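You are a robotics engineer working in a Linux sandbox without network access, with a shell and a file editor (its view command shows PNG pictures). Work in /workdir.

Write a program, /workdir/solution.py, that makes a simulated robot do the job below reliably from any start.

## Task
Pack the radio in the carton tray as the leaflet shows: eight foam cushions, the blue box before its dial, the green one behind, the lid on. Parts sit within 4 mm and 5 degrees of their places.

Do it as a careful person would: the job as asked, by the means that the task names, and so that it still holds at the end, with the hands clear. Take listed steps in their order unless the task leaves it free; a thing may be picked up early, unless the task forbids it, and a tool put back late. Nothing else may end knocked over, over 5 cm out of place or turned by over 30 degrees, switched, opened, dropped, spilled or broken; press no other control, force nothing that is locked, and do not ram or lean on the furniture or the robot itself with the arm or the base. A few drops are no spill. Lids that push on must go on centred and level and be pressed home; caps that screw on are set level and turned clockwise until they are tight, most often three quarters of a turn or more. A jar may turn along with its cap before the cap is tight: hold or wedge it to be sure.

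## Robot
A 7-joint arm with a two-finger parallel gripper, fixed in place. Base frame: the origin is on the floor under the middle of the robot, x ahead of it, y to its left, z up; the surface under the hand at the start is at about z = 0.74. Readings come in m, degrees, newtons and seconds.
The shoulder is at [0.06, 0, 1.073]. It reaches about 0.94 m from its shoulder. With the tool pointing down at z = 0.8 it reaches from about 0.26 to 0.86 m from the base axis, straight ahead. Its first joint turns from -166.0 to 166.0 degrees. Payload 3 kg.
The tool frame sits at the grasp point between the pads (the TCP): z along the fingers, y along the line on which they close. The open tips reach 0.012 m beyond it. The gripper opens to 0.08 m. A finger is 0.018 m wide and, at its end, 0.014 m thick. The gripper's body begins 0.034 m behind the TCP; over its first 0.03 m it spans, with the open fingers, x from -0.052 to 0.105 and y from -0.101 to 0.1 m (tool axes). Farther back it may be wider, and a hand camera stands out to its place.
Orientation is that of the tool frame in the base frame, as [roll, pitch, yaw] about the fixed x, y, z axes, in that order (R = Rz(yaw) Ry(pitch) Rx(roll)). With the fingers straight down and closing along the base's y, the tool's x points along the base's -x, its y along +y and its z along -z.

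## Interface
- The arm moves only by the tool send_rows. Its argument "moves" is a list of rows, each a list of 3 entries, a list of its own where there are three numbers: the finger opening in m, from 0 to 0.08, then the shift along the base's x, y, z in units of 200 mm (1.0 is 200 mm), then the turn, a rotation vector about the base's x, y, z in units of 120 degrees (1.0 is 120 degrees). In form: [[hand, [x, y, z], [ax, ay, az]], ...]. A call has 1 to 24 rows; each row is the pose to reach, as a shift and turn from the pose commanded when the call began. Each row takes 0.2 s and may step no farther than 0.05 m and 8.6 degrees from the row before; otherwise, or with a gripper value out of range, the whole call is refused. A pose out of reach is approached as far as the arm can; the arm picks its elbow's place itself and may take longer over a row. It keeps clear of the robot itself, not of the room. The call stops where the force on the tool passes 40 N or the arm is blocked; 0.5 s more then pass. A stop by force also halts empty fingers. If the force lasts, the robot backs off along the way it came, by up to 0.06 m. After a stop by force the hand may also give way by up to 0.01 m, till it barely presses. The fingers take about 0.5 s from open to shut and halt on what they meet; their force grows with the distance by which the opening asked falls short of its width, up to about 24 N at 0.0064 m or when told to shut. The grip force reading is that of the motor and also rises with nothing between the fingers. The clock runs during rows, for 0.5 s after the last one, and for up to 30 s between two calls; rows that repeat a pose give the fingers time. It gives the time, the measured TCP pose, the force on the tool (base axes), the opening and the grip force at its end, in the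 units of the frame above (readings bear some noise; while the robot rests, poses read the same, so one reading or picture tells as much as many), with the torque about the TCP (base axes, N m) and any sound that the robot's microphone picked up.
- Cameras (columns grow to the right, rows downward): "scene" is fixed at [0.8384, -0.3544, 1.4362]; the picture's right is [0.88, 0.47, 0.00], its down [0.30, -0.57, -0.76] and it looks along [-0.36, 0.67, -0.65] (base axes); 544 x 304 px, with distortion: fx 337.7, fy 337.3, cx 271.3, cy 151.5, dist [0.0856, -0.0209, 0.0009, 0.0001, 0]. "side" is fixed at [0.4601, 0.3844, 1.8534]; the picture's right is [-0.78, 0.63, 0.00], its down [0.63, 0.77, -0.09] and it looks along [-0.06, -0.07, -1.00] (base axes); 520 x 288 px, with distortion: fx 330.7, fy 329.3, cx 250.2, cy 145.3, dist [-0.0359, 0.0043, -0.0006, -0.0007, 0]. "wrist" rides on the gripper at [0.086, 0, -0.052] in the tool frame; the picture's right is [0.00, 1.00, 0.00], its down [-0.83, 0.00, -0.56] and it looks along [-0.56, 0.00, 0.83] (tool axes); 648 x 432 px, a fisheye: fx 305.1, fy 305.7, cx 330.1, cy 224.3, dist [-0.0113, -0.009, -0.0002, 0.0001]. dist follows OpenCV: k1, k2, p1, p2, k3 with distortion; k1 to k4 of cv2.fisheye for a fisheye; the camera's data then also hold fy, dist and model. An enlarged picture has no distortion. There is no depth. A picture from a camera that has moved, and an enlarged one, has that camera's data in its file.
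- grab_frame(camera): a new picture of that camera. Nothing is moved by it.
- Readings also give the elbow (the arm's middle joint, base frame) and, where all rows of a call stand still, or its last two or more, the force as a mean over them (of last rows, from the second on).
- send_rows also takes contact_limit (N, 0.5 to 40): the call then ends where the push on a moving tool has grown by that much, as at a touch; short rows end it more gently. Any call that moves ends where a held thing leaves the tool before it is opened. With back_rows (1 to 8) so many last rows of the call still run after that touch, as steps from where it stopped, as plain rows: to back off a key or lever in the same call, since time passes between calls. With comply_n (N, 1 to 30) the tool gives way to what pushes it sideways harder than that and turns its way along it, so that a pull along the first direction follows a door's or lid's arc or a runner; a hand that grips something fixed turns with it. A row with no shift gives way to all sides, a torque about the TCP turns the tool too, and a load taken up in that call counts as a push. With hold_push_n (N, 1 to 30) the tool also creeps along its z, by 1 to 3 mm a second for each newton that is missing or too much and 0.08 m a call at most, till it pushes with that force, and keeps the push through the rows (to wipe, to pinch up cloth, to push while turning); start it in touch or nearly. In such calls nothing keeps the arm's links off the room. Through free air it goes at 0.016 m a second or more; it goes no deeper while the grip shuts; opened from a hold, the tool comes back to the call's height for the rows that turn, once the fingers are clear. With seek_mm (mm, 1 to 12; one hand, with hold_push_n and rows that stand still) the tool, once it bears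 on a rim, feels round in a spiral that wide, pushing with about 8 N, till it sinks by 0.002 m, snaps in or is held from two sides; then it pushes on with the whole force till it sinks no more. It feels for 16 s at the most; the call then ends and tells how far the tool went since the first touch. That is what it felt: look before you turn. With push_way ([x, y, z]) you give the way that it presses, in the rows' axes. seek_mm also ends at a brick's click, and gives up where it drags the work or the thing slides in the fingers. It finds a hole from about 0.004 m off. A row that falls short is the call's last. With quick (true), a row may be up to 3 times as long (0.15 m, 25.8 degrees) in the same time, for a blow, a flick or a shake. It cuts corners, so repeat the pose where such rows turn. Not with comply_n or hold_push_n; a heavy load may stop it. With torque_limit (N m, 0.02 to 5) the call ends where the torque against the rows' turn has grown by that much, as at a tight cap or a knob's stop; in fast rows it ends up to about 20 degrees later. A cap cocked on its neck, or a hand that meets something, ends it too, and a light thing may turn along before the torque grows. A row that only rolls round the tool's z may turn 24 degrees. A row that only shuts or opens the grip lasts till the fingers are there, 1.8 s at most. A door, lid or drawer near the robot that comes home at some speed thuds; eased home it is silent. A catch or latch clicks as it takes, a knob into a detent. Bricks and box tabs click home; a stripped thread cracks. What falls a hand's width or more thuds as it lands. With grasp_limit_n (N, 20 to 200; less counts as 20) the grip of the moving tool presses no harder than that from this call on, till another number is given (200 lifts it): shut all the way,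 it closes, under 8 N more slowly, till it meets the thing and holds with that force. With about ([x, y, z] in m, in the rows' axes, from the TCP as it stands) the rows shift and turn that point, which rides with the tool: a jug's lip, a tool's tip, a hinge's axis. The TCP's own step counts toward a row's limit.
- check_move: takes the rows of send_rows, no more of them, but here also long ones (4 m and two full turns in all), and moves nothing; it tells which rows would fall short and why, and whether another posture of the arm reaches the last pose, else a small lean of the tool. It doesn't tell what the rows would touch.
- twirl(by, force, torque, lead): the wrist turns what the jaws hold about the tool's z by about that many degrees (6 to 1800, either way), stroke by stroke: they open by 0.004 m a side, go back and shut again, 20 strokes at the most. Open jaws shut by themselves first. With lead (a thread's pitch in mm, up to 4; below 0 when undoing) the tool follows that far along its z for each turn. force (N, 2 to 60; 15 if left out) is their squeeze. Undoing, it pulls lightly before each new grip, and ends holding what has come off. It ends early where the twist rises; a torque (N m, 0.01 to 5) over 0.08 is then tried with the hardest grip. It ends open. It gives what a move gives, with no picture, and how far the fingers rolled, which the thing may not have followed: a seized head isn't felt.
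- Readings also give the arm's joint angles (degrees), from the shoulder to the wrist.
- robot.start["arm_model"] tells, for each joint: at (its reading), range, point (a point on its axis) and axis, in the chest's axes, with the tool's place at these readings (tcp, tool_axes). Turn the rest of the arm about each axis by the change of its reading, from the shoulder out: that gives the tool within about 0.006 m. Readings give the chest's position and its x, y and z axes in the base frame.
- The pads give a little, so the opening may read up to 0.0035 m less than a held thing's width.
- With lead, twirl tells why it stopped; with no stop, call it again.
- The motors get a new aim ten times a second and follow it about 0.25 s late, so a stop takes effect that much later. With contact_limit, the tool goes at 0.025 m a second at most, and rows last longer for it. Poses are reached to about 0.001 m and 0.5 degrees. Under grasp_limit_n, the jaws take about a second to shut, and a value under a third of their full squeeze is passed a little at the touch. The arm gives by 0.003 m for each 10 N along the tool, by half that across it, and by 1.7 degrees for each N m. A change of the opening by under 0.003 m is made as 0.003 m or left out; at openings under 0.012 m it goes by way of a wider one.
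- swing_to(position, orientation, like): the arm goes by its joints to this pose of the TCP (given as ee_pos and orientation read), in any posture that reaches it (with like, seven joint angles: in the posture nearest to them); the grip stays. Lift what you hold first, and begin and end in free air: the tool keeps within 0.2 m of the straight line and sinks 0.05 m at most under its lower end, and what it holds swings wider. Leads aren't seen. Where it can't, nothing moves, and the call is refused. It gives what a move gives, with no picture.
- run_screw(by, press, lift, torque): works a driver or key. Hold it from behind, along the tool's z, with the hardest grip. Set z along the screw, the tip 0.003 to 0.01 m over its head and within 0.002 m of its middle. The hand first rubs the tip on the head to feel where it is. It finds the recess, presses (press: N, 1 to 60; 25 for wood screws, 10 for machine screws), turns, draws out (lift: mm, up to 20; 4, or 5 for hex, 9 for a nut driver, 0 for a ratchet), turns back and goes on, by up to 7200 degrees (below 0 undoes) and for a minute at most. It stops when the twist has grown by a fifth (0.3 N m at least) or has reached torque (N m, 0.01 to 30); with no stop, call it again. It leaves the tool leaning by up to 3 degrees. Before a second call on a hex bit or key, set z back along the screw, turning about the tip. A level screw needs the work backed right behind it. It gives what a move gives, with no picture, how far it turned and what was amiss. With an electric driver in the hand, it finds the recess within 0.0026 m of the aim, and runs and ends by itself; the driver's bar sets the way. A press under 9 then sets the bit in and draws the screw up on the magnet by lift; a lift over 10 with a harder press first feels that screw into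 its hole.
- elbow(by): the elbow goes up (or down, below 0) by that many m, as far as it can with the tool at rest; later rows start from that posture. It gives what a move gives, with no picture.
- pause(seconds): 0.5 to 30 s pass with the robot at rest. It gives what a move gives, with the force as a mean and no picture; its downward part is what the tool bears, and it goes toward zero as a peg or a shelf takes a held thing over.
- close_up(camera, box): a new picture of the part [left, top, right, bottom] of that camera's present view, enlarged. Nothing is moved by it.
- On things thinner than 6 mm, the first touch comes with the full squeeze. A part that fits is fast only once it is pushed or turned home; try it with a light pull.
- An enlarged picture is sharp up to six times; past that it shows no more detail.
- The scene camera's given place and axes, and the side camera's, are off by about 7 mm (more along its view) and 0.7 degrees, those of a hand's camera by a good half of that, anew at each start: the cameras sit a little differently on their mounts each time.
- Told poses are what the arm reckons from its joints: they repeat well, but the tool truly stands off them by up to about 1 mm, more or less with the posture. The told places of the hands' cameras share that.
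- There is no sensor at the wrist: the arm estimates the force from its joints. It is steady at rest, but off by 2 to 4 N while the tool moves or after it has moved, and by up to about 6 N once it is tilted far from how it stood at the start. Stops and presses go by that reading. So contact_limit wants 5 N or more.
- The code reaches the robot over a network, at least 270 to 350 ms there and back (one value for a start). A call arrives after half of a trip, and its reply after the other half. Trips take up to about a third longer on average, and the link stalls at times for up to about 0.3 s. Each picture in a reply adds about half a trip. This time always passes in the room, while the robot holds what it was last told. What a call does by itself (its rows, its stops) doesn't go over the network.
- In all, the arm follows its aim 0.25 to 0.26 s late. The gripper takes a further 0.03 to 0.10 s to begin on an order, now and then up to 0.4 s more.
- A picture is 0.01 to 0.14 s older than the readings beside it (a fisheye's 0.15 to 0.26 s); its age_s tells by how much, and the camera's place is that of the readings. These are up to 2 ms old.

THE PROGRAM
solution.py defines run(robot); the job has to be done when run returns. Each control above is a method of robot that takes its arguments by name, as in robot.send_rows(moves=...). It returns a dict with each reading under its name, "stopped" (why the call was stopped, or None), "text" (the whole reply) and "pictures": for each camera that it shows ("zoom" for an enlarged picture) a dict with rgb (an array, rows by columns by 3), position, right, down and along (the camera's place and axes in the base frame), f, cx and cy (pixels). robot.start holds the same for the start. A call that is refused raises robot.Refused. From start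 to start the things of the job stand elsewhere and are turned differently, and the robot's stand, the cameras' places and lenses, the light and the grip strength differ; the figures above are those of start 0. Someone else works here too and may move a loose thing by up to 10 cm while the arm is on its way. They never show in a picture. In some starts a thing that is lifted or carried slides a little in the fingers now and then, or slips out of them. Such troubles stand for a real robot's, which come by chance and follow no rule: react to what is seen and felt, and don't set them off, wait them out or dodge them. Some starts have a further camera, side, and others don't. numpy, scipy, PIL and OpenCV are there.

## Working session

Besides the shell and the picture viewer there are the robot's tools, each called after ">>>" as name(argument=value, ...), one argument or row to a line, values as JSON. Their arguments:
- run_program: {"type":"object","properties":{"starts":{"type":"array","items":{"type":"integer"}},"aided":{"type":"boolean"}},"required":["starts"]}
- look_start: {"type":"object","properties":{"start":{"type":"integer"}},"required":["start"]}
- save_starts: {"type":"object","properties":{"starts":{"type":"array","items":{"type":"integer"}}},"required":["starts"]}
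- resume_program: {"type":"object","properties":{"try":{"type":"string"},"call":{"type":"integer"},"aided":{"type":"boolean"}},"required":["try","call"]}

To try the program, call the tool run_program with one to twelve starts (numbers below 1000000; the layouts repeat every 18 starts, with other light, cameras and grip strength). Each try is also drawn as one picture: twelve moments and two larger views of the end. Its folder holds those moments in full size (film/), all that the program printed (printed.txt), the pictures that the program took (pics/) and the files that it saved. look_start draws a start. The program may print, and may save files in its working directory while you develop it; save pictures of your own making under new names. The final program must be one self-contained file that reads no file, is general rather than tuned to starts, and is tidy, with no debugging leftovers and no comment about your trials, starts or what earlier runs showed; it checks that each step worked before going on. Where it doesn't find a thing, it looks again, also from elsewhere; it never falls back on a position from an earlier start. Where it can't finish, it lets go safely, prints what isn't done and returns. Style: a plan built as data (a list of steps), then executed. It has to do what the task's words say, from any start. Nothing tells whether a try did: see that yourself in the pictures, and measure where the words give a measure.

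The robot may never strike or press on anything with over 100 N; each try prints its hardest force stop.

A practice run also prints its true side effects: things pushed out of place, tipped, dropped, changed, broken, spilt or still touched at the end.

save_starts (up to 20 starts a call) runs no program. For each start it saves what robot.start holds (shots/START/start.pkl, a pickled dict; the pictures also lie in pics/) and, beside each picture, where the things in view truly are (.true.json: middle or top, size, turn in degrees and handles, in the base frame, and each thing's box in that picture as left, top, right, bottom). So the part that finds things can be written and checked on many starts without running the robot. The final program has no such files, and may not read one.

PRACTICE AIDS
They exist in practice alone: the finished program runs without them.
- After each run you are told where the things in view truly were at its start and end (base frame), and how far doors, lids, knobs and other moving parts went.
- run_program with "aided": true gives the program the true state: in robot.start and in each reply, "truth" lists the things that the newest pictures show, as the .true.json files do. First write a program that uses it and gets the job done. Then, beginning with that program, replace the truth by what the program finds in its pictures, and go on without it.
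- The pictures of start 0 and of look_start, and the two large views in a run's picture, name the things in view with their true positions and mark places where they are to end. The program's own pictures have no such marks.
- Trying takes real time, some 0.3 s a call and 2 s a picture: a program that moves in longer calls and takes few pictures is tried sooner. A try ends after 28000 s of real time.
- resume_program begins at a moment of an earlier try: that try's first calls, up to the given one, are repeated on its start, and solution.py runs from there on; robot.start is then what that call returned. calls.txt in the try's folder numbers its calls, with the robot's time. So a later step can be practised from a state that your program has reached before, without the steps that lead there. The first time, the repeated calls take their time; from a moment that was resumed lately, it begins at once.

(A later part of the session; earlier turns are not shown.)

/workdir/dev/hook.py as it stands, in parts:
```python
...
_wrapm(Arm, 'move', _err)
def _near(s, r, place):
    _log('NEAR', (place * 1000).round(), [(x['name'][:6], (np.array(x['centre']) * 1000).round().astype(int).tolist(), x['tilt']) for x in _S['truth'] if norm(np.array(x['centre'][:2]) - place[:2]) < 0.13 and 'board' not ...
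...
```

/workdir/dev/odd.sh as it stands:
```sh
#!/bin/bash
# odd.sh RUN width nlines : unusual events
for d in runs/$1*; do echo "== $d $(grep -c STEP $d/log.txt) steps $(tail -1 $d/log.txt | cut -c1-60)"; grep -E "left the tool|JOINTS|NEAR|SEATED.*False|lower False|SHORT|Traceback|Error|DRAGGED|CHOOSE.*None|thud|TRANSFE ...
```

>>> run_program(
  starts=[22,25,27,34,38,28,29,33],
  aided=true,
)

```text
start 22: the program ran to its end; ended at 774 s after 333 calls; force stops 0; side effects: none; picture: runs/029_start22/film.png
truly, at the start (base frame, m): shallow carton tray middle [0.579, 0.498, 0.757], turned -44.0 degrees; foam cushion cap middle [0.188, 0.628, 0.777], turned -41.0 degrees; foam cushion cap middle [0.257, 0.568, 0.777], turned 49.0 degrees; foam cushion cap middle [0.326, 0.507, 0.777], turned 139.0 degrees; foam cushion cap middle [0.392, 0.582, 0.777], turned -131.0 degrees; foam cushion cap middle [0.323, 0.643, 0.777], turned -179.0 degrees; foam cushion cap middle [0.254, 0.703, 0.777], turned -85.0 degrees; foam cushion cap middle [0.389, 0.718, 0.777], turned 7.0 degrees; foam cushion cap middle [0.458, 0.657, 0.777], turned 93.0 degrees; red table radio middle [0.681, 0.18, 0.802], turned 132.0 degrees; blue lead box middle [0.76, 0.109, 0.811], turned 47.0 degrees; green aerial box middle [0.792, 0.079, 0.811], turned 47.0 degrees; carton lid with a handle middle [0.859, 0.262, 0.773], turned -26.0 degrees; board for foam cushions middle [0.336, 0.658, 0.744], turned -41.0 degrees
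truly, at the end (base frame, m): shallow carton tray middle [0.581, 0.498, 0.757], turned -44.0 degrees; foam cushion cap middle [0.6, 0.416, 0.772], turned 46.0 degrees; foam cushion cap middle [0.498, 0.514, 0.772], turned -44.0 degrees; foam cushion cap middle [0.562, 0.58, 0.772], turned -134.0 degrees; foam cushion cap middle [0.664, 0.482, 0.772], turned 136.0 degrees; foam cushion cap middle [0.601, 0.417, 0.842], turned 96.0 degrees; foam cushion cap middle [0.561, 0.579, 0.842], turned -92.0 degrees; foam cushion cap middle [0.664, 0.483, 0.842], turned -173.0 degrees; foam cushion cap middle [0.499, 0.514, 0.842], turned -4.0 degrees; red table radio middle [0.581, 0.498, 0.815], turned -44.0 degrees; blue lead box middle [0.536, 0.452, 0.804], turned 136.0 degrees; green aerial box middle [0.625, 0.546, 0.804], turned 136.0 degrees; carton lid with a handle middle [0.582, 0.5, 0.872], turned 137.0 degrees; board for foam cushions middle [0.336, 0.658, 0.744], turned -41.0 degrees; leaflet for the packed radio middle [0.741, 0.691, 0.873], turned -45.0 degrees

start 25: the program ran to its end; ended at 832 s after 359 calls; force stops 0; side effects: none; picture: runs/029_start25/film.png
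truly, at the start (base frame, m): shallow carton tray middle [0.612, 0.395, 0.757], turned 29.0 degrees; foam cushion cap middle [0.258, 0.552, 0.777], turned -37.0 degrees; foam cushion cap middle [0.332, 0.496, 0.777], turned 53.0 degrees; foam cushion cap middle [0.405, 0.441, 0.777], turned 143.0 degrees; foam cushion cap middle [0.465, 0.52, 0.777], turned -127.0 degrees; foam cushion cap middle [0.392, 0.576, 0.777], turned -175.0 degrees; foam cushion cap middle [0.319, 0.631, 0.777], turned -81.0 degrees; foam cushion cap middle [0.452, 0.655, 0.777], turned 11.0 degrees; foam cushion cap middle [0.526, 0.6, 0.777], turned 97.0 degrees; red table radio middle [0.766, 0.1, 0.802], turned -50.0 degrees; blue lead box middle [0.842, 0.01, 0.811], turned 40.0 degrees; green aerial box middle [0.87, -0.024, 0.811], turned 40.0 degrees; carton lid with a handle middle [0.927, 0.187, 0.773], turned -50.0 degrees; board for the radio middle [0.877, 0.131, 0.755], turned -50.0 degrees
truly, at the end (base frame, m): shallow carton tray middle [0.61, 0.394, 0.757], turned 29.0 degrees; foam cushion cap middle [0.526, 0.4, 0.772], turned -61.0 degrees; foam cushion cap middle [0.65, 0.469, 0.772], turned -151.0 degrees; foam cushion cap middle [0.571, 0.319, 0.772], turned 29.0 degrees; foam cushion cap middle [0.695, 0.389, 0.772], turned 119.0 degrees; foam cushion cap middle [0.695, 0.389, 0.842], turned 164.0 degrees; foam cushion cap middle [0.528, 0.399, 0.842], turned -9.0 degrees; foam cushion cap middle [0.651, 0.467, 0.842], turned -115.0 degrees; foam cushion cap middle [0.572, 0.32, 0.842], turned 82.0 degrees; red table radio middle [0.611, 0.394, 0.815], turned 29.0 degrees; blue lead box middle [0.642, 0.337, 0.804], turned 29.0 degrees; green aerial box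 middle [0.58, 0.45, 0.804], turned 29.0 degrees; carton lid with a handle middle [0.611, 0.394, 0.872], turned 29.0 degrees; board for foam cushions middle [0.404, 0.592, 0.744], turned -37.0 degrees

start 27: the program ran to its end; ended at 934 s after 418 calls; force stops 0; side effects: none; picture: runs/029_start27/film.png
truly, at the start (base frame, m): shallow carton tray middle [0.617, 0.341, 0.757], turned 50.0 degrees; foam cushion cap middle [0.291, 0.523, 0.777], turned -38.0 degrees; foam cushion cap middle [0.363, 0.466, 0.777], turned 52.0 degrees; foam cushion cap middle [0.436, 0.409, 0.777], turned 142.0 degrees; foam cushion cap middle [0.497, 0.488, 0.777], turned -128.0 degrees; foam cushion cap middle [0.425, 0.544, 0.777], turned -176.0 degrees; foam cushion cap middle [0.353, 0.601, 0.777], turned -82.0 degrees; foam cushion cap middle [0.487, 0.623, 0.777], turned 10.0 degrees; foam cushion cap middle [0.559, 0.566, 0.777], turned 96.0 degrees; red table radio middle [0.745, 0.13, 0.802], turned 107.0 degrees; blue lead box middle [0.832, 0.012, 0.811], turned 38.0 degrees; green aerial box middle [0.86, -0.022, 0.811], turned 38.0 degrees; carton lid with a handle middle [0.924, 0.187, 0.773], turned -52.0 degrees
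truly, at the end (base frame, m): shallow carton tray middle [0.617, 0.341, 0.757], turned 52.0 degrees; foam cushion cap middle [0.537, 0.314, 0.772], turned -38.0 degrees; foam cushion cap middle [0.625, 0.426, 0.772], turned -128.0 degrees; foam cushion cap middle [0.61, 0.257, 0.772], turned 52.0 degrees; foam cushion cap middle [0.697, 0.369, 0.772], turned 142.0 degrees; foam cushion cap middle [0.698, 0.369, 0.842], turned -174.0 degrees; foam cushion cap middle [0.539, 0.315, 0.842], turned 5.0 degrees; foam cushion cap middle [0.627, 0.426, 0.842], turned -97.0 degrees; foam cushion cap middle [0.611, 0.258, 0.842], turned 115.0 degrees; red table radio middle [0.619, 0.342, 0.815], turned 52.0 degrees; blue lead box middle [0.668, 0.301, 0.804], turned 52.0 degrees; green aerial box middle [0.567, 0.382, 0.804], turned 52.0 degrees; carton lid with a handle middle [0.619, 0.342, 0.872], turned 52.0 degrees; board for the radio middle [0.871, 0.132, 0.755], turned -52.0 degrees

start 34: the program ran to its end; ended at 889 s after 376 calls; force stops 0; side effects: none; picture: runs/029_start34/film.png
truly, at the start (base frame, m): shallow carton tray middle [0.633, 0.4, 0.757], turned -44.0 degrees; foam cushion cap middle [0.286, 0.572, 0.777], turned -51.0 degrees; foam cushion cap middle [0.344, 0.5, 0.777], turned 39.0 degrees; foam cushion cap middle [0.402, 0.429, 0.777], turned 129.0 degrees; foam cushion cap middle [0.479, 0.492, 0.777], turned -141.0 degrees; foam cushion cap middle [0.421, 0.564, 0.777], turned 171.0 degrees; foam cushion cap middle [0.363, 0.635, 0.777], turned -95.0 degrees; foam cushion cap middle [0.499, 0.627, 0.777], turned -3.0 degrees; foam cushion cap middle [0.557, 0.555, 0.777], turned 83.0 degrees; red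 table radio middle [0.706, 0.138, 0.802], turned -28.0 degrees; blue lead box middle [0.827, 0.042, 0.811], turned 45.0 degrees; green aerial box middle [0.858, 0.011, 0.811], turned 45.0 degrees; carton lid with a handle middle [0.898, 0.226, 0.773], turned -45.0 degrees
truly, at the end (base frame, m): shallow carton tray middle [0.633, 0.399, 0.757], turned -43.0 degrees; foam cushion cap middle [0.653, 0.317, 0.772], turned 47.0 degrees; foam cushion cap middle [0.55, 0.414, 0.772], turned -43.0 degrees; foam cushion cap middle [0.613, 0.481, 0.772], turned -133.0 degrees; foam cushion cap middle [0.716, 0.384, 0.772], turned 137.0 degrees; foam cushion cap middle [0.54, 0.422, 0.838], turned -43.0 degrees; foam cushion cap middle [0.654, 0.318, 0.842], turned 105.0 degrees; foam cushion cap middle [0.613, 0.48, 0.842], turned 175.0 degrees; foam cushion cap middle [0.726, 0.375, 0.838], turned 137.0 degrees; red table radio middle [0.634, 0.399, 0.815], turned 137.0 degrees; blue lead box middle [0.677, 0.446, 0.804], turned 137.0 degrees; green aerial box middle [0.589, 0.353, 0.804], turned 137.0 degrees; carton lid with a handle middle [0.634, 0.399, 0.885], turned 137.0 degrees; leaflet for the packed radio middle [0.845, 0.607, 0.873], turned -44.0 degrees; board for foam cushions middle [0.437, 0.576, 0.744], turned -51.0 degrees; board for the radio middle [0.852, 0.166, 0.755], turned -45.0 degrees
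Stopped because there is no place to put the lid. Not done: lid

start 38: the program ran to its end; ended at 840 s after 371 calls; force stops 0; side effects: none; picture: runs/029_start38/film.png
truly, at the start (base frame, m): shallow carton tray middle [0.655, 0.389, 0.757], turned -29.0 degrees; foam cushion cap middle [0.236, 0.566, 0.777], turned -48.0 degrees; foam cushion cap middle [0.298, 0.498, 0.777], turned 42.0 degrees; foam cushion cap middle [0.36, 0.43, 0.777], turned 132.0 degrees; foam cushion cap middle [0.434, 0.497, 0.777], turned -138.0 degrees; foam cushion cap middle [0.372, 0.565, 0.777], turned 174.0 degrees; foam cushion cap middle [0.31, 0.633, 0.777], turned -92.0 degrees; foam cushion cap middle [0.445, 0.633, 0.777], turned 0.0 degrees; foam cushion cap middle [0.507, 0.565, 0.777], turned 87.0 degrees; red table radio middle [0.693, 0.085, 0.802], turned -11.0 degrees; blue lead box middle [0.794, -0.016, 0.811], turned 43.0 degrees; green aerial box middle [0.824, -0.049, 0.811], turned 43.0 degrees; carton lid with a handle middle [0.873, 0.164, 0.773], turned -47.0 degrees; board for foam cushions middle [0.386, 0.579, 0.744], turned -48.0 degrees
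truly, at the end (base frame, m): shallow carton tray middle [0.655, 0.388, 0.757], turned -28.0 degrees; foam cushion cap middle [0.696, 0.314, 0.772], turned 62.0 degrees; foam cushion cap middle [0.571, 0.381, 0.772], turned -28.0 degrees; foam cushion cap middle [0.614, 0.462, 0.772], turned -118.0 degrees; foam cushion cap middle [0.739, 0.395, 0.772], turned 152.0 degrees; foam cushion cap middle [0.739, 0.394, 0.842], turned -172.0 degrees; foam cushion cap middle [0.614, 0.461, 0.842], turned -78.0 degrees; foam cushion cap middle [0.695, 0.314, 0.842], turned 124.0 degrees; foam cushion cap middle [0.571, 0.381, 0.842], turned 21.0 degrees; red table radio middle [0.655, 0.387, 0.815], turned -28.0 degrees; blue lead box middle [0.625, 0.331, 0.804], turned -28.0 degrees; green aerial box middle [0.686, 0.445, 0.804], turned -28.0 degrees; carton lid with a handle middle [0.654, 0.387, 0.872], turned -28.0 degrees; board for the radio middle [0.824, 0.106, 0.755], turned -47.0 degrees; leaflet for the packed radio middle [0.814, 0.564, 0.873], turned -44.0 degrees

start 28: the program ran to its end; ended at 511 s after 233 calls; force stops 0; side effects: none; picture: runs/029_start28/film.png
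truly, at the start (base frame, m): shallow carton tray middle [0.6, 0.341, 0.757], turned 85.0 degrees; foam cushion cap middle [0.239, 0.523, 0.777], turned -49.0 degrees; foam cushion cap middle [0.3, 0.454, 0.777], turned 41.0 degrees; foam cushion cap middle [0.36, 0.385, 0.777], turned 131.0 degrees; foam cushion cap middle [0.435, 0.45, 0.777], turned -139.0 degrees; foam cushion cap middle [0.375, 0.52, 0.777], turned 173.0 degrees; foam cushion cap middle [0.315, 0.589, 0.777], turned -93.0 degrees; foam cushion cap middle [0.45, 0.585, 0.777], turned -1.0 degrees; foam cushion cap middle [0.511, 0.516, 0.777], turned 85.0 degrees; red table radio middle [0.677, 0.095, 0.802], turned -124.0 degrees; blue lead box middle [0.792, 0.007, 0.811], turned 45.0 degrees; green aerial box middle [0.823, -0.024, 0.811], turned 45.0 degrees; carton lid with a handle middle [0.863, 0.191, 0.773], turned -45.0 degrees
truly, at the end (base frame, m): shallow carton tray middle [0.599, 0.34, 0.757], turned 86.0 degrees; foam cushion cap middle [0.549, 0.273, 0.772], turned -4.0 degrees; foam cushion cap middle [0.558, 0.414, 0.772], turned -94.0 degrees; foam cushion cap middle [0.649, 0.408, 0.772], turned 176.0 degrees; foam cushion cap middle [0.64, 0.267, 0.772], turned 86.0 degrees; foam cushion cap middle [0.375, 0.52, 0.777], turned 166.0 degrees; foam cushion cap middle [0.315, 0.589, 0.777], turned -163.0 degrees; foam cushion cap middle [0.45, 0.585, 0.777], turned 130.0 degrees; foam cushion cap middle [0.559, 0.415, 0.842], turned -93.0 degrees; red table radio middle [0.6, 0.34, 0.815], turned -94.0 degrees; blue lead box middle [0.535, 0.345, 0.804], turned 86.0 degrees; green aerial box middle [0.664, 0.336, 0.804], turned 87.0 degrees; carton lid with a handle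 middle [0.863, 0.191, 0.773], turned -45.0 degrees; leaflet for the packed radio middle [0.762, 0.593, 0.873], turned -46.0 degrees; board for foam cushions middle [0.39, 0.533, 0.744], turned -49.0 degrees; board for the radio middle [0.817, 0.131, 0.755], turned -45.0 degrees
Part(seat.shape, self.seat_pose(seat))])
    ~~~~~~~~~~~~~~~~~~^^^^^^^^^^^^^^^^^^^^^^^^^^^^^^^^^^^^^^^^^^^^^^^^^^^^^^^^^^^^^^^^^
  File "solution.py", line 1458, in new
    if after: after(self, r, *a)
              ~~~~~^^^^^^^^^^^^^
TypeError: _near() takes 3 positional arguments but 4 were given

start 29: the program ran to its end; ended at 810 s after 365 calls; force stops 0; side effects: none; picture: runs/029_start29/film.png
truly, at the start (base frame, m): shallow carton tray middle [0.46, 0.465, 0.757], turned 106.0 degrees; foam cushion cap middle [0.087, 0.666, 0.777], turned -35.0 degrees; foam cushion cap middle [0.162, 0.613, 0.777], turned 55.0 degrees; foam cushion cap middle [0.237, 0.56, 0.777], turned 145.0 degrees; foam cushion cap middle [0.295, 0.642, 0.777], turned -125.0 degrees; foam cushion cap middle [0.22, 0.695, 0.777], turned -173.0 degrees; foam cushion cap middle [0.145, 0.747, 0.777], turned -79.0 degrees; foam cushion cap middle [0.277, 0.776, 0.777], turned 13.0 degrees; foam cushion cap middle [0.353, 0.723, 0.777], turned 99.0 degrees; red table radio middle [0.595, 0.21, 0.802], turned -54.0 degrees; blue lead box middle [0.665, 0.115, 0.811], turned 36.0 degrees; green aerial box middle [0.692, 0.079, 0.811], turned 36.0 degrees; carton lid with a handle middle [0.763, 0.286, 0.773], turned -54.0 degrees; board for foam cushions middle [0.231, 0.711, 0.744], turned -35.0 degrees
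truly, at the end (base frame, m): shallow carton tray middle [0.462, 0.462, 0.757], turned 106.0 degrees; foam cushion cap middle [0.436, 0.382, 0.772], turned 16.0 degrees; foam cushion cap middle [0.398, 0.518, 0.772], turned -74.0 degrees; foam cushion cap middle [0.525, 0.407, 0.772], turned 106.0 degrees; foam cushion cap middle [0.487, 0.543, 0.772], turned -164.0 degrees; foam cushion cap middle [0.437, 0.383, 0.842], turned 69.0 degrees; foam cushion cap middle [0.486, 0.542, 0.842], turned -129.0 degrees; foam cushion cap middle [0.524, 0.407, 0.842], turned 153.0 degrees; foam cushion cap middle [0.399, 0.517, 0.842], turned -37.0 degrees; red table radio middle [0.461, 0.462, 0.815], turned -74.0 degrees; blue lead box middle [0.4, 0.445, 0.804], turned 106.0 degrees; green aerial box middle [0.525, 0.479, 0.804], turned 105.0 degrees; carton lid with a handle middle [0.462, 0.463, 0.872], turned -74.0 degrees; board for foam cushions middle [0.231, 0.711, 0.744], turned -35.0 degrees; leaflet for the packed radio middle [0.724, 0.653, 0.873], turned -46.0 degrees

start 33: the program ran to its end; ended at 868 s after 384 calls; force stops 0; side effects: none; picture: runs/029_start33/film.png
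truly, at the start (base frame, m): shallow carton tray middle [0.718, 0.01, 0.757], turned -72.0 degrees; foam cushion cap middle [0.599, 0.414, 0.777], turned -89.0 degrees; foam cushion cap middle [0.601, 0.322, 0.777], turned 1.0 degrees; foam cushion cap middle [0.602, 0.23, 0.777], turned 91.0 degrees; foam cushion cap middle [0.702, 0.231, 0.777], turned -179.0 degrees; foam cushion cap middle [0.701, 0.323, 0.777], turned 133.0 degrees; foam cushion cap middle [0.699, 0.415, 0.777], turned -133.0 degrees; foam cushion cap middle [0.801, 0.325, 0.777], turned -41.0 degrees; foam cushion cap middle [0.802, 0.233, 0.777], turned 45.0 degrees; red table radio middle [0.613, -0.24, 0.802], turned 66.0 degrees; blue lead box middle [0.607, -0.414, 0.811], turned -2.0 degrees; green aerial box middle [0.605, -0.458, 0.811], turned -2.0 degrees; carton lid with a handle middle [0.789, -0.34, 0.773], turned -92.0 degrees; board for foam cushions middle [0.721, 0.324, 0.744], turned -89.0 degrees
truly, at the end (base frame, m): shallow carton tray middle [0.719, 0.01, 0.757], turned -71.0 degrees; foam cushion cap middle [0.699, -0.072, 0.772], turned 19.0 degrees; foam cushion cap middle [0.653, 0.062, 0.772], turned -71.0 degrees; foam cushion cap middle [0.74, 0.092, 0.772], turned -161.0 degrees; foam cushion cap middle [0.786, -0.042, 0.772], turned 109.0 degrees; foam cushion cap middle [0.698, -0.072, 0.842], turned 58.0 degrees; foam cushion cap middle [0.739, 0.09, 0.842], turned -108.0 degrees; foam cushion cap middle [0.784, -0.043, 0.842], turned 140.0 degrees; foam cushion cap middle [0.653, 0.061, 0.842], turned -15.0 degrees; red table radio middle [0.719, 0.009, 0.815], turned -71.0 degrees; blue lead box middle [0.659, -0.01, 0.804], turned -71.0 degrees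; green aerial box middle [0.779, 0.032, 0.804], turned -71.0 degrees; carton lid with a handle middle [0.719, 0.009, 0.872], turned -71.0 degrees; board for the radio middle [0.714, -0.348, 0.755], turned -92.0 degrees; leaflet for the packed radio middle [1.015, -0.116, 0.873], turned -89.0 degrees
```

```bash
cd /workdir; sed -i 's/def _near(s, r, place):/def _near(s, r, place, *g):/' dev/hook.py; dev/odd.sh 029 210 16
```

```text
== runs/029_start22 14 steps [331 773s] END real 815 cpu 76
[331 773s] SCORE low 0.5/0,0.4/0,0.5/0,0.4/0 high 1.7,1.7,1.2,1.1 radio 0.0/0 blue  0.8/0 green 1.7/0 lid 2.2/1
== runs/029_start25 15 steps [357 830s] END real 854 cpu 80
[243 552s] elbow JOINTS [40.8, 38.3, 21.5, 99.8, -18.5, 45.1, -161.5] [0.234, 0.19, 1.2729]
[326 756s] CHOOSE lid (0, 0, 85.5, 0) None
[326 756s] DRAGGED from lid [927.2 186.4 761.8] tilt 0
[330 771s] DRAGGED to [827.3 191.4 761.8] lean 15
[357 830s] SCORE low 0.5/0,0.5/0,0.9/0,1.1/0 high 1.0,2.5,2.0,1.9 radio 1.0/0 blue  0.6/0 green 1.8/0 lid 1.0/0
== runs/029_start27 18 steps [416 933s] END real 950 cpu 91
[79 191s] NEAR [498. 487. 777.] [('foam c', [448, 463, 777], 0), ('foam c', [425, 544, 777], 90), ('foam c', [559, 566, 777], 90)]
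[169 380s] lower False [ 0.1 -0.1 47.4][-0.   0.1  0.1] [-1.3  0.1 -5.8]
[225 494s] lower False [  0.1  -0.6 102.8][-0.1 -0.2 -0.2] [-1.6 -2.7 -0.6]
[232 505s] lower False [  0.6   0.1 103.2][-0.1 -0.2 -0.1] [-0.4  0.  -1.1]
[232 505s] SETDOWN [492.7 484.6 750. ] lean 10 head -41
[354 783s] elbow JOINTS [89.6, 27.8, -23.0, 109.2, 2.7, 40.1, 59.8] [0.0939, 0.2139, 1.3171]
[382 848s] CHOOSE lid (0, 0, 85.5, 0) None
[382 848s] DRAGGED from lid [923.5 186.2 760.8] tilt 0
[387 868s] DRAGGED to [823.6 191.1 760.8] lean 45
[416 933s] SCORE low 0.7/0,1.0/0,0.6/0,0.5/0 high 1.1,2.5,2.6,1.9 radio 2.2/0 blue  0.4/0 green 1.6/0 lid 2.2/0
== runs/029_start28 10 steps [231 508s] END real 553 cpu 63
[222 490s] STOP row 5: the held thing left the tool [562.6 414.6 870.9] F [-1.3, 0.1, -0.2] w 0.0478
Traceback (most recent call last):
Traceback (most recent call last):
TypeError: _near() takes 3 positional arguments but 4 were given
[231 508s] PRINT Part(seat.shape, self.seat_pose(seat))])
TypeError: _near() takes 3 positional arguments but 4 were given
[231 508s] SCORE low 1.1/0,0.3/0,1.0/0,1.1/0,211.6/10,299.5/21,202.3/44 high 1.3 radio 1.0/0 blue  1.0/0 green 0.6/1 lid 318.9/41
== runs/029_start29 16 steps [363 809s] END real 853 cpu 85
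[88 205s] elbow JOINTS [56.0, 31.3, 27.0, 113.7, -22.1, 39.7, -41.3] [0.1559, 0.2091, 1.305]
[128 286s] NEAR [ 87. 667. 777.] [('foam c', [156, 635, 777], 0), ('foam c', [145, 747, 777], 90)]
[312 699s] elbow JOINTS [68.5, 36.3, 15.8, 94.0, -8.7, 41.6, -13.5] [0.1312, 0.242, 1.281]
[363 809s] SCORE low 1.7/0,0.6/0,1.0/0,0.5/0 high 2.0,1.1,1.9,1.0 radio 1.0/0 blue  1.1/0 green 1.1/1 lid 1.0/0
== runs/029_start33 16 steps [382 867s] END real 873 cpu 95
[324 726s] NEAR [698. 417. 777.] [('foam c', [604, 396, 777], 90)]
[370 845s] elbow JOINTS [2.2, 27.0, -0.4, 102.4, -6.1, 49.4, 76.9] [0.277, 0.0079, 1.3169]
[382 867s] SCORE low 0.5/0,0.7/0,0.7/0,0.5/0 high 0.6,2.1,1.8,1.3 radio 1.0/0 blue  1.9/0 green 1.7/0 lid 1.0/0
== runs/029_start34 17 steps [374 888s] END real 916 cpu 100
[209 470s] CHOOSE high (-70.1, -45.1, 52, 0) None
[209 470s] TRANSFER high [557. 555. 777.] -> high lean 10 head 36
[227 521s] NEAR [557. 555. 777.] [('foam c', [613, 482, 772], 0), ('foam c', [499, 627, 777], 90), ('foam c', [507, 543, 777], 90)]
[344 815s] CHOOSE lid (0, 0, 85.5, 0) None
[344 815s] DRAGGED from lid [898.1 225.8 761.9] tilt 0
[348 830s] DRAGGED to [801.6 199.8 761.9] lean 15
[370 881s] lower False [-0.6  0.3 44.1][ 0.1 -0.1 -0.1] [ 0.   1.1 -0.7]
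[370 881s] PRINT Stopped because there is no place to put the lid. Not done: lid
[374 888s] SCORE low 0.6/0,0.5/0,0.6/0,0.5/0 high 13.3T60,1.2,1.2,14.0T60 radio 1.0/0 blue  0.7/0 green 1.6/0 lid 13.0/0
== runs/029_start38 15 steps [369 839s] END real 853 cpu 77
[74 186s] lower False [ 0.  0. 38.][-0.1 -0.   0. ] [-0.3  0.2  0.4]
[80 195s] lower False [ 0.2 -0.3 38.5][ 0.1  0.2 -0.1] [-0.1  0.1 -1.1]
[80 195s] SETDOWN [434.8 493.9 750. ] lean 2 head 65
[249 549s] elbow JOINTS [14.7, 26.7, 23.5, 108.5, -14.2, 47.8, -106.5] [0.254, 0.085, 1.321]
[369 839s] SCORE low 0.3/0,0.5/0,0.3/0,0.5/0 high 1.3,1.0,1.1,0.4 radio 1.0/0 blue  0.7/0 green 0.7/0 lid 1.4/0
```

```bash
cd /workdir; sed -n '/STEP 10 /,$p' runs/029_start34/log.txt | grep -v "  err" | sed -E 's/^\[([0-9]+) [0-9]+s\] +/\1 /; s/ +/ /g' | cut -c1-170 | head -120
```

```text
205 STEP 10 high cushion 1
209 v62+63 inspect highx1 0.75/319 moved [1.5 0.3 0.9][ 0.3 0.5 -2.4] vs [ 0.4 -0.3 0.2] yaw -29.9 tilt 0.5/90
209 v62+63 inspect highx1 0.75/319 moved [ 0.3 -0. -0. ][ 0. 0.1 -0.1] vs [ 0.4 -0.3 0.2] yaw -30.0 tilt 0.1/90
209 CHOOSE high (-70.1, -45.1, 52, 0) None
209 TRANSFER high [557. 555. 777.] -> high lean 10 head 36
212 v64 pick highx1 0.02/121 moved [ 1.5 2.4 -0.3][-0. 0. 0.7] vs [50.7 8.8 -0.1] yaw -1.2 tilt 0.1/90
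217 v65+66 see_group trayx8 0.76/1172 moved [-0.2 -0. -0. ][-0.1 -0.1 -0. ] vs [ 0.1 -0.4 -0.2] yaw -0.2 tilt 0.1/0
217 v65+66 see_group radiox1 0.74/238 moved [ 0.1 -0.1 0. ][-0.2 0. -0.1] vs [ 0.8 -0.6 -0.1] yaw -0.6 tilt 0.2/0
217 v65+66 is_seated bluex1 0.78/96 moved [-0.1 -0. -0.1][-0. -0. -0.] vs [ 0.5 -1.5 -0.4] yaw -0.5 tilt 0.0/0
217 v65+66 is_seated greenx1 0.76/188 moved [0.2 0. 0.1][0. 0. 0.] vs [ 1.2 -0.5 -0.2] yaw -0.3 tilt 0.0/0
217 STEP 11 high cushion 1
221 v67+68 inspect highx1 0.00/279 moved [ -2.4 -29.3 6.7][-2.3 -0.5 91.7] vs [34.8 36.1 6.8] yaw -0.3 tilt 2.0/90
227 v69+70+71 see_group trayx8 0.79/1260 moved [ 0. 0.3 -0.1][ 0. 0.1 -0.1] vs [-0.1 -0.7 -0.3] yaw -0.2 tilt 0.1/0
227 v69+70+71 adopt highx1 0.76/404 moved [-0. -1.3 1.6][-0.5 0.6 0.2] vs [ 0.5 -0.4 -0.2] yaw 2.8 tilt 0.9/90
227 discover 5 [('high', [423, 563, 777], 0), ('high', [508, 543, 777], 1)] missing {}
227 NEAR [557. 555. 777.] [('foam c', [613, 482, 772], 0), ('foam c', [499, 627, 777], 90), ('foam c', [507, 543, 777], 90)]
231 v72+73 see_group trayx8 0.76/1174 moved [ 0.1 -0. -0.1][-0.1 0. 0. ] vs [-0.1 -0.6 -0.3] yaw -0.2 tilt 0.1/0
231 v72+73 see_group radiox1 0.73/238 moved [ 0.1 -0. -0.1][-0.2 0.1 0. ] vs [ 0.5 -0.6 -0.2] yaw -0.6 tilt 0.3/0
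231 v72+73 is_seated bluex1 0.79/96 moved [ 0.1 -0. -0.1][-0. -0. 0.] vs [ 0.2 -1.5 -0.4] yaw -0.5 tilt 0.0/0
231 v72+73 is_seated greenx1 0.77/188 moved [-0.2 0.1 0. ][0. 0. 0.1] vs [ 0.9 -0.5 -0.3] yaw -0.2 tilt 0.0/0
231 STEP 12 high cushion 1
235 v74+75 inspect highx1 0.75/308 moved [0.4 0.8 0.5][ 0.5 -0.3 -0.4] vs [ 0.7 -1.1 0.3] yaw 2.4 tilt 0.4/90
235 v74+75 inspect highx1 0.74/308 moved [ 0.2 0. -0. ][ 0. 0.1 -0. ] vs [ 0.7 -1.1 0.3] yaw 2.4 tilt 0.1/90
235 CHOOSE high (-70.1, -45.1, 52, 0) ((2, 0, 41), 'head -52 pitch 0')
237 v76 pick highx1 0.81/123 moved [-0.3 -0.1 -0.3][ 0. -0. -0.1] vs [ 0.9 -0.8 -0. ] yaw 2.3 tilt 0.1/90
240 fingers 0 -> 28.0 F [-0.1 0.1 4.1]
244 v77 see_held highx1 0.71/119 moved [-1.8 -0.5 -0.3][-0.1 0.8 0.2] 
244 v77 see_group trayx8 0.78/162 moved [ 0.3 -0.1 -0.1][ 0.1 -0. -0.1] vs [-0.3 -0.4 -0.3] yaw -0.3 tilt 0.1/0
246 lower True [ 0.2 0.1 -0.1][-0.1 -0.1 0.2] [0.8 1.2 0.6]
257 v78+79 see_group trayx9 0.74/1266 moved [-0. 0.4 -0.2][-0.2 0.1 -0. ] vs [ 0.6 -0.6 -0.4] yaw -0.3 tilt 0.2/0
257 v78+79 see_group radiox2 0.72/422 moved [ 0.1 0.4 -0.2][-0.3 0.1 0.1] vs [ 0.8 -0.8 -0.3] yaw -0.6 tilt 0.3/0
257 v78+79 is_seated bluex1 0.82/84 moved [-0.2 -0.1 -0.1][-0. -0. 0.] vs [ 0.1 -0.7 -0.4] yaw -0.6 tilt 0.0/0
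257 v78+79 is_seated greenx1 0.76/193 moved [-0.1 0.1 0. ][ 0.1 0. -0.1] vs [ 0.3 -0.3 -0.3] yaw -0.4 tilt 0.1/0
257 v78+79 is_seated highx1 0.74/211 moved [-0. 0.1 0.1][-0.1 0.1 -0. ] vs [ 0.5 -0.6 -0.2] yaw 17.4 tilt 0.2/90
257 STEP 13 high cushion 2
261 v80+81 inspect highx1 0.74/319 moved [ 0.4 1.5 -0.6][-0.2 -0.1 -0.4] vs [ 0.4 -1.2 -0.1] yaw -23.9 tilt 0.4/90
261 v80+81 inspect highx1 0.74/319 moved [-0.1 0.2 -0. ][-0.1 -0. 0. ] vs [ 0.4 -1.3 -0.1] yaw -23.9 tilt 0.1/90
261 CHOOSE high (70.1, -45.1, 52, 90) ((0, 2, 41), 'head -61 pitch 0')
263 v82 pick highx1 0.83/123 moved [-0. -0.6 -0. ][-0.1 -0. 0.1] vs [ 0.8 -0.9 -0.1] yaw -23.8 tilt 0.2/90
266 fingers 0 -> 27.7 F [1.5 0.9 0.3]
270 v83 see_held highx1 0.65/120 moved [-0.1 -0.4 -0.1][-0. 0. -0.] 
270 v83 see_group trayx9 0.86/151 moved [-0.1 0. 0.4][0.1 0. 0.1] vs [ 0.5 -0.8 0.2] yaw -0.2 tilt 0.1/0
272 lower True [ 0.3 -0.1 0.1][-0. -0.1 -0.3] [ 0.3 0.9 -0.1]
284 v84+85 see_group trayx10 0.73/1472 moved [-0.5 0.8 -0.2][-0.1 -0. 0.1] vs [ 0.4 -0.6 -0.4] yaw -0.1 tilt 0.1/0
284 v84+85 see_group radiox3 0.73/605 moved [-0.4 -0. -0.3][-0.4 0. 0.2] vs [ 1. -1. -0.4] yaw -0.2 tilt 0.4/0
284 v84+85 is_seated bluex1 0.85/80 moved [ 0.2 0.2 -0. ][-0. 0. 0.] vs [ 0.5 -1.6 -0.3] yaw -0.3 tilt 0.0/0
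284 v84+85 is_seated greenx1 0.79/186 moved [-0.1 -0.1 -0.1][-0. -0. -0.1] vs [ 0.3 -1.4 -0.4] yaw -0.2 tilt 0.0/0
284 v84+85 is_seated highx1 0.74/213 moved [-0.2 0. 0.1][-0.1 0. -0.3] vs [ 1. -1.3 -0.2] yaw 0.5 tilt 0.1/90
284 v84+85 is_seated highx1 0.77/223 moved [-0.1 -0.4 0. ][-0.1 0.2 0.3] vs [ 1.3 -1. -0.3] yaw -14.9 tilt 0.2/90
284 STEP 14 high cushion 3
288 v86+87 inspect highx1 0.76/298 moved [-0.1 -1. -0.3][ 0.6 -0.1 0.3] vs [ 0.9 -1.4 0.2] yaw 36.0 tilt 0.7/90
288 v86+87 inspect highx1 0.75/298 moved [-0. -0.3 -0. ][ 0.2 -0. 0. ] vs [ 0.8 -1.4 0.2] yaw 36.1 tilt 0.2/90
288 CHOOSE high (70.1, 45.1, 52, 180) ((2, 0, 41), 'head 27 pitch 0')
291 v88 pick highx1 0.81/123 moved [-0.8 0.3 -0.5][-0. 0. -0.] vs [ 0.6 -0.6 -0.3] yaw 36.0 tilt 0.1/90
294 fingers 0 -> 28.1 F [0.7 0.4 3.5]
298 v89 see_held highx1 0.69/119 moved [-0.3 -0.2 -0.4][-0.4 0. 0. ] 
298 v89 see_group trayx10 0.83/241 moved [-0.1 -0.1 0.1][-0.1 -0. 0.2] vs [ 0.5 -0.6 -0.1] yaw 0.1 tilt 0.1/0
300 lower True [-0.1 -0.6 0. ][-0.2 -0.1 -0.1] [1.4 0.9 0.6]
312 v90+91 see_group trayx11 0.74/1612 moved [-0.2 -0.4 0.5][-0. -0.1 -0.4] vs [ 0.8 -0.4 0.3] yaw -0.3 tilt 0.1/0
312 v90+91 see_group radiox4 0.75/836 moved [-0.2 -0.4 0.4][-0.2 -0. 0.1] vs [-0.1 -0.7 0.3] yaw -0.3 tilt 0.3/0
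312 v90+91 is_seated bluex1 0.83/80 moved [ 0.8 0.1 -0. ][-0. 0.1 0.1] vs [ 0.5 -1.1 -0.3] yaw -0.4 tilt 0.1/0
312 v90+91 is_seated greenx1 0.77/168 moved [-0.5 -0.1 -0.1][ 0. 0. -0.1] vs [ 0.1 -0.8 -0.4] yaw -0.5 tilt 0.0/0
312 v90+91 is_seated highx1 0.76/255 moved [-0.6 -0.4 0.5][-0.1 0.1 0.3] vs [ 0.4 -1.2 0.2] yaw 6.0 tilt 0.1/90
312 v90+91 is_seated highx1 0.78/241 moved [-0.4 -0.1 0.4][-0.1 0.1 0.4] vs [ 0.9 -0.6 0.1] yaw -2.9 tilt 0.1/90
312 v90+91 is_seated highx1 0.77/282 moved [-0.2 -0.1 0.5][0.1 0. 0.7] vs [ 0.6 -0.5 0.2] yaw -3.6 tilt 0.1/90
312 STEP 15 high cushion 4
316 v92+93 inspect highx1 0.75/299 moved [-1.3 1.3 2.5][ 0.2 -0.6 1.4] vs [ 0.8 -0.8 -0.1] yaw 38.2 tilt 0.7/90
316 v92+93 inspect highx1 0.75/299 moved [-0.3 -0. -0. ][ 0. -0.2 -0.1] vs [ 0.8 -0.8 -0.1] yaw 38.1 tilt 0.2/90
316 CHOOSE high (-70.1, 45.1, 52, 270) ((0, 2, 41), 'head 20 pitch 0')
319 v94 pick highx1 0.83/116 moved [0.3 0.4 0. ][-0. 0.1 -0.1] vs [ 0.8 -0.3 -0.1] yaw 38.0 tilt 0.1/90
322 fingers 0 -> 28.0 F [-0.2 0.5 2.9]
326 v95 see_held highx1 0.80/106 moved [ 0.9 -1. 4.2][-0.3 -4.6 0.4] 
326 v95 see_group trayx11 0.77/420 moved [ 0.2 -0.6 0.3][ 0. -0.2 0. ] vs [0.9 0.1 0.1] yaw -0.3 tilt 0.2/0
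328 lower True [ 0.6 -0. 0.3][ 0.2 -0.2 0.1] [0.4 1.1 0.7]
340 v96+97 see_group trayx12 0.73/1817 moved [0.1 0.8 0.2][0. 0. 0.] vs [ 0.4 -0.5 0. ] yaw -0.3 tilt 0.1/0
340 v96+97 see_group radiox5 0.74/1066 moved [-0.1 -0.2 0.3][-0.1 0.1 0. ] vs [-0.4 -0.6 0.2] yaw -0.2 tilt 0.2/0
340 v96+97 is_seated bluex1 0.83/80 moved [-0.5 0.3 0. ][-0. -0. 0.] vs [ 0.2 -1.6 -0.3] yaw -0.3 tilt 0.0/0
340 v96+97 is_seated greenx1 0.77/156 moved [-0.4 -0.1 -0.2][-0. 0. 0.] vs [-0.5 -0.6 -0.5] yaw -0.4 tilt 0.0/0
340 v96+97 is_seated highx1 0.77/252 moved [-0.2 -0. 0.3][-0.1 0. -0.1] vs [-0.4 -1. -0. ] yaw 31.7 tilt 0.1/90
340 v96+97 is_seated highx1 0.78/209 moved [-0.4 -0.1 0.1][-0.1 0.2 0.4] vs [ 0.5 -0.5 -0.2] yaw 21.1 tilt 0.2/90
340 v96+97 is_seated highx1 0.79/281 moved [-0.4 -0.1 0.3][0.1 0. 0.8] vs [ 0.2 -1.3 0. ] yaw 27.6 tilt 0.1/90
340 v96+97 is_seated highx1 0.80/278 moved [ 0.1 -2.3 0.2][-0.1 -0.1 -0.3] vs [ 0.4 -1. -0.1] yaw 40.5 tilt 0.1/90
340 STEP 16 lid
344 v98+99 inspect lidx1 0.71/394 moved [3.6 0.1 0.2][-0. -0.1 0. ] vs [ 0.2 -0.2 -0.2] yaw -0.0 tilt 0.3/0
344 v98+99 inspect lidx1 0.71/397 moved [0. 0.1 0. ][-0.2 -0.1 -0. ] vs [ 0.1 -0.2 -0.1] yaw -0.0 tilt 0.2/0
344 CHOOSE lid (0, 0, 85.5, 0) None
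344 DRAGGED from lid [898.1 225.8 761.9] tilt 0
346 STOP row 1: touch [808.5 237.9 788.8] F [0.4, 1.3, 0.8] w 0.0
348 DRAGGED to [801.6 199.8 761.9] lean 15
352 v100+101 see_group trayx12 0.72/1812 moved [-0.2 -0.2 0.3][-0. 0.1 0. ] vs [ 0.7 -0.5 0.1] yaw -0.2 tilt 0.1/0
352 v100+101 see_group radiox5 0.74/1066 moved [ 0.1 -0. 0.3][-0.1 0.1 -0. ] vs [-0.2 -0.6 0.2] yaw -0.2 tilt 0.2/0
352 v100+101 is_seated bluex1 0.84/78 moved [ 0.2 -0.1 -0. ][-0. 0. -0.1] vs [ 0.4 -1.3 -0.3] yaw -0.4 tilt 0.0/0
352 v100+101 is_seated greenx1 0.78/157 moved [ 1. -0.3 0.3][0. 0.1 0.4] vs [ 0.2 -1.6 0. ] yaw -0.0 tilt 0.1/0
352 v100+101 is_seated highx1 0.76/222 moved [-0.3 -0.5 0. ][-0.1 0. -0.1] vs [ 0.3 -0.7 -0.3] yaw 31.7 tilt 0.1/90
352 v100+101 is_seated highx1 0.79/210 moved [-0.5 -0.2 0.1][-0.1 0.2 0.3] vs [ 0.7 -0.3 -0.2] yaw 21.1 tilt 0.2/90
352 v100+101 is_seated highx1 0.78/281 moved [-0.4 -0.1 0.3][0.1 0. 0.8] vs [ 0.4 -1.3 0. ] yaw 27.6 tilt 0.1/90
352 v100+101 is_seated highx1 0.80/272 moved [ 0.1 -2.5 0.2][-0.1 -0.1 -0.4] vs [ 0.7 -1.1 -0.1] yaw 40.3 tilt 0.2/90
352 STEP 17 lid
356 v102+103 inspect lidx1 0.72/402 moved [ 2.1 -3.2 -0.1][-0.3 -0.1 1.8] vs [ 0.3 -0.6 -0.2] yaw -0.3 tilt 0.5/0
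356 v102+103 inspect lidx1 0.72/402 moved [-0. 0.2 0.1][-0.2 -0.1 -0. ] vs [ 0.2 -0.6 -0.1] yaw -0.3 tilt 0.2/0
356 CHOOSE lid (0, 0, 85.5, 0) ((0, 0, 30), 'head -104 pitch 0')
359 v104 pick lidx1 0.83/110 moved [-0.4 0.1 -0. ][-0. 0.1 0. ] vs [ 0.4 -0.9 -0.2] yaw -0.3 tilt 0.2/0
362 fingers 0 -> 16.0 F [0.6 1.7 1. ]
367 v105 see_held lidx1 0.75/80 moved [ 0.6 -0.7 -0.1][0. 0. 0.2] vs [-0. 0.7 -0.4] yaw -0.3 tilt 0.1/0
369 STOP row 2: touch [633.4 398.1 899.3] F [1.2, 1.8, 1.0] w 0.016
370 lower False [-0.6 0.3 44.1][ 0.1 -0.1 -0.1] [ 0. 1.1 -0.7]
370 PRINT Stopped because there is no place to put the lid. Not done: lid
371 STOP row 2: touch [633.3 399.6 902.6] F [0.8, 2.6, 0.7] w 0.016
374 SCORE low 0.6/0,0.5/0,0.6/0,0.5/0 high 13.3T60,1.2,1.2,14.0T60 radio 1.0/0 blue 0.7/0 green 1.6/0 lid 13.0/0
374 END real 916 cpu 100
```

```bash
cd /workdir; cat dev/show.py; python dev/show.py 029_start34 96 97 105; ls runs/029_start34 runs/029_start34/film
```

```text
from lib import *
# show.py run [cols] n[:fitindex|:b (before)|:r raw] ...
R=views(sys.argv[1]); ims=[]; A=sys.argv[2:]
for a in A:
    n,_,m=a.partition(':'); r=R[int(n)]; v=mkview(r); parts=[]; oth=[]
    if m!='r':
        for f in r['fits']:
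            ps=P(f['parts'] if m=='b' else f['found'])
            parts=[q for q in parts if all(norm(q.middle-p.middle)>0.012 or q.shape is not p.shape for p in ps)]+ps
            oth=P(f['others'])
        oth=[q for q in oth if all(norm(q.middle-p.middle)>0.03 or q.shape is not p.shape for p in parts)]
    ims.append(draw(v,parts,1,parts+oth))
cv2.imwrite('v/a.png',mont(ims,min(3,len(ims)),648,A))
runs/029_start34:
calls.txt
film
film.png
frames.pkl
log.txt
pics
printed.txt
solution.py
state1.pkl
state10.pkl
state11.pkl
state12.pkl
state13.pkl
state14.pkl
state15.pkl
state16.pkl
state17.pkl
state2.pkl
state3.pkl
state4.pkl
state5.pkl
state6.pkl
state7.pkl
state8.pkl
state9.pkl
views.pkl

runs/029_start34/film:
00_0s.png
01_54s.png
02_95s.png
03_123s.png
04_178s.png
05_225s.png
06_312s.png
07_386s.png
08_540s.png
09_671s.png
10_880s.png
11_889s.png
```

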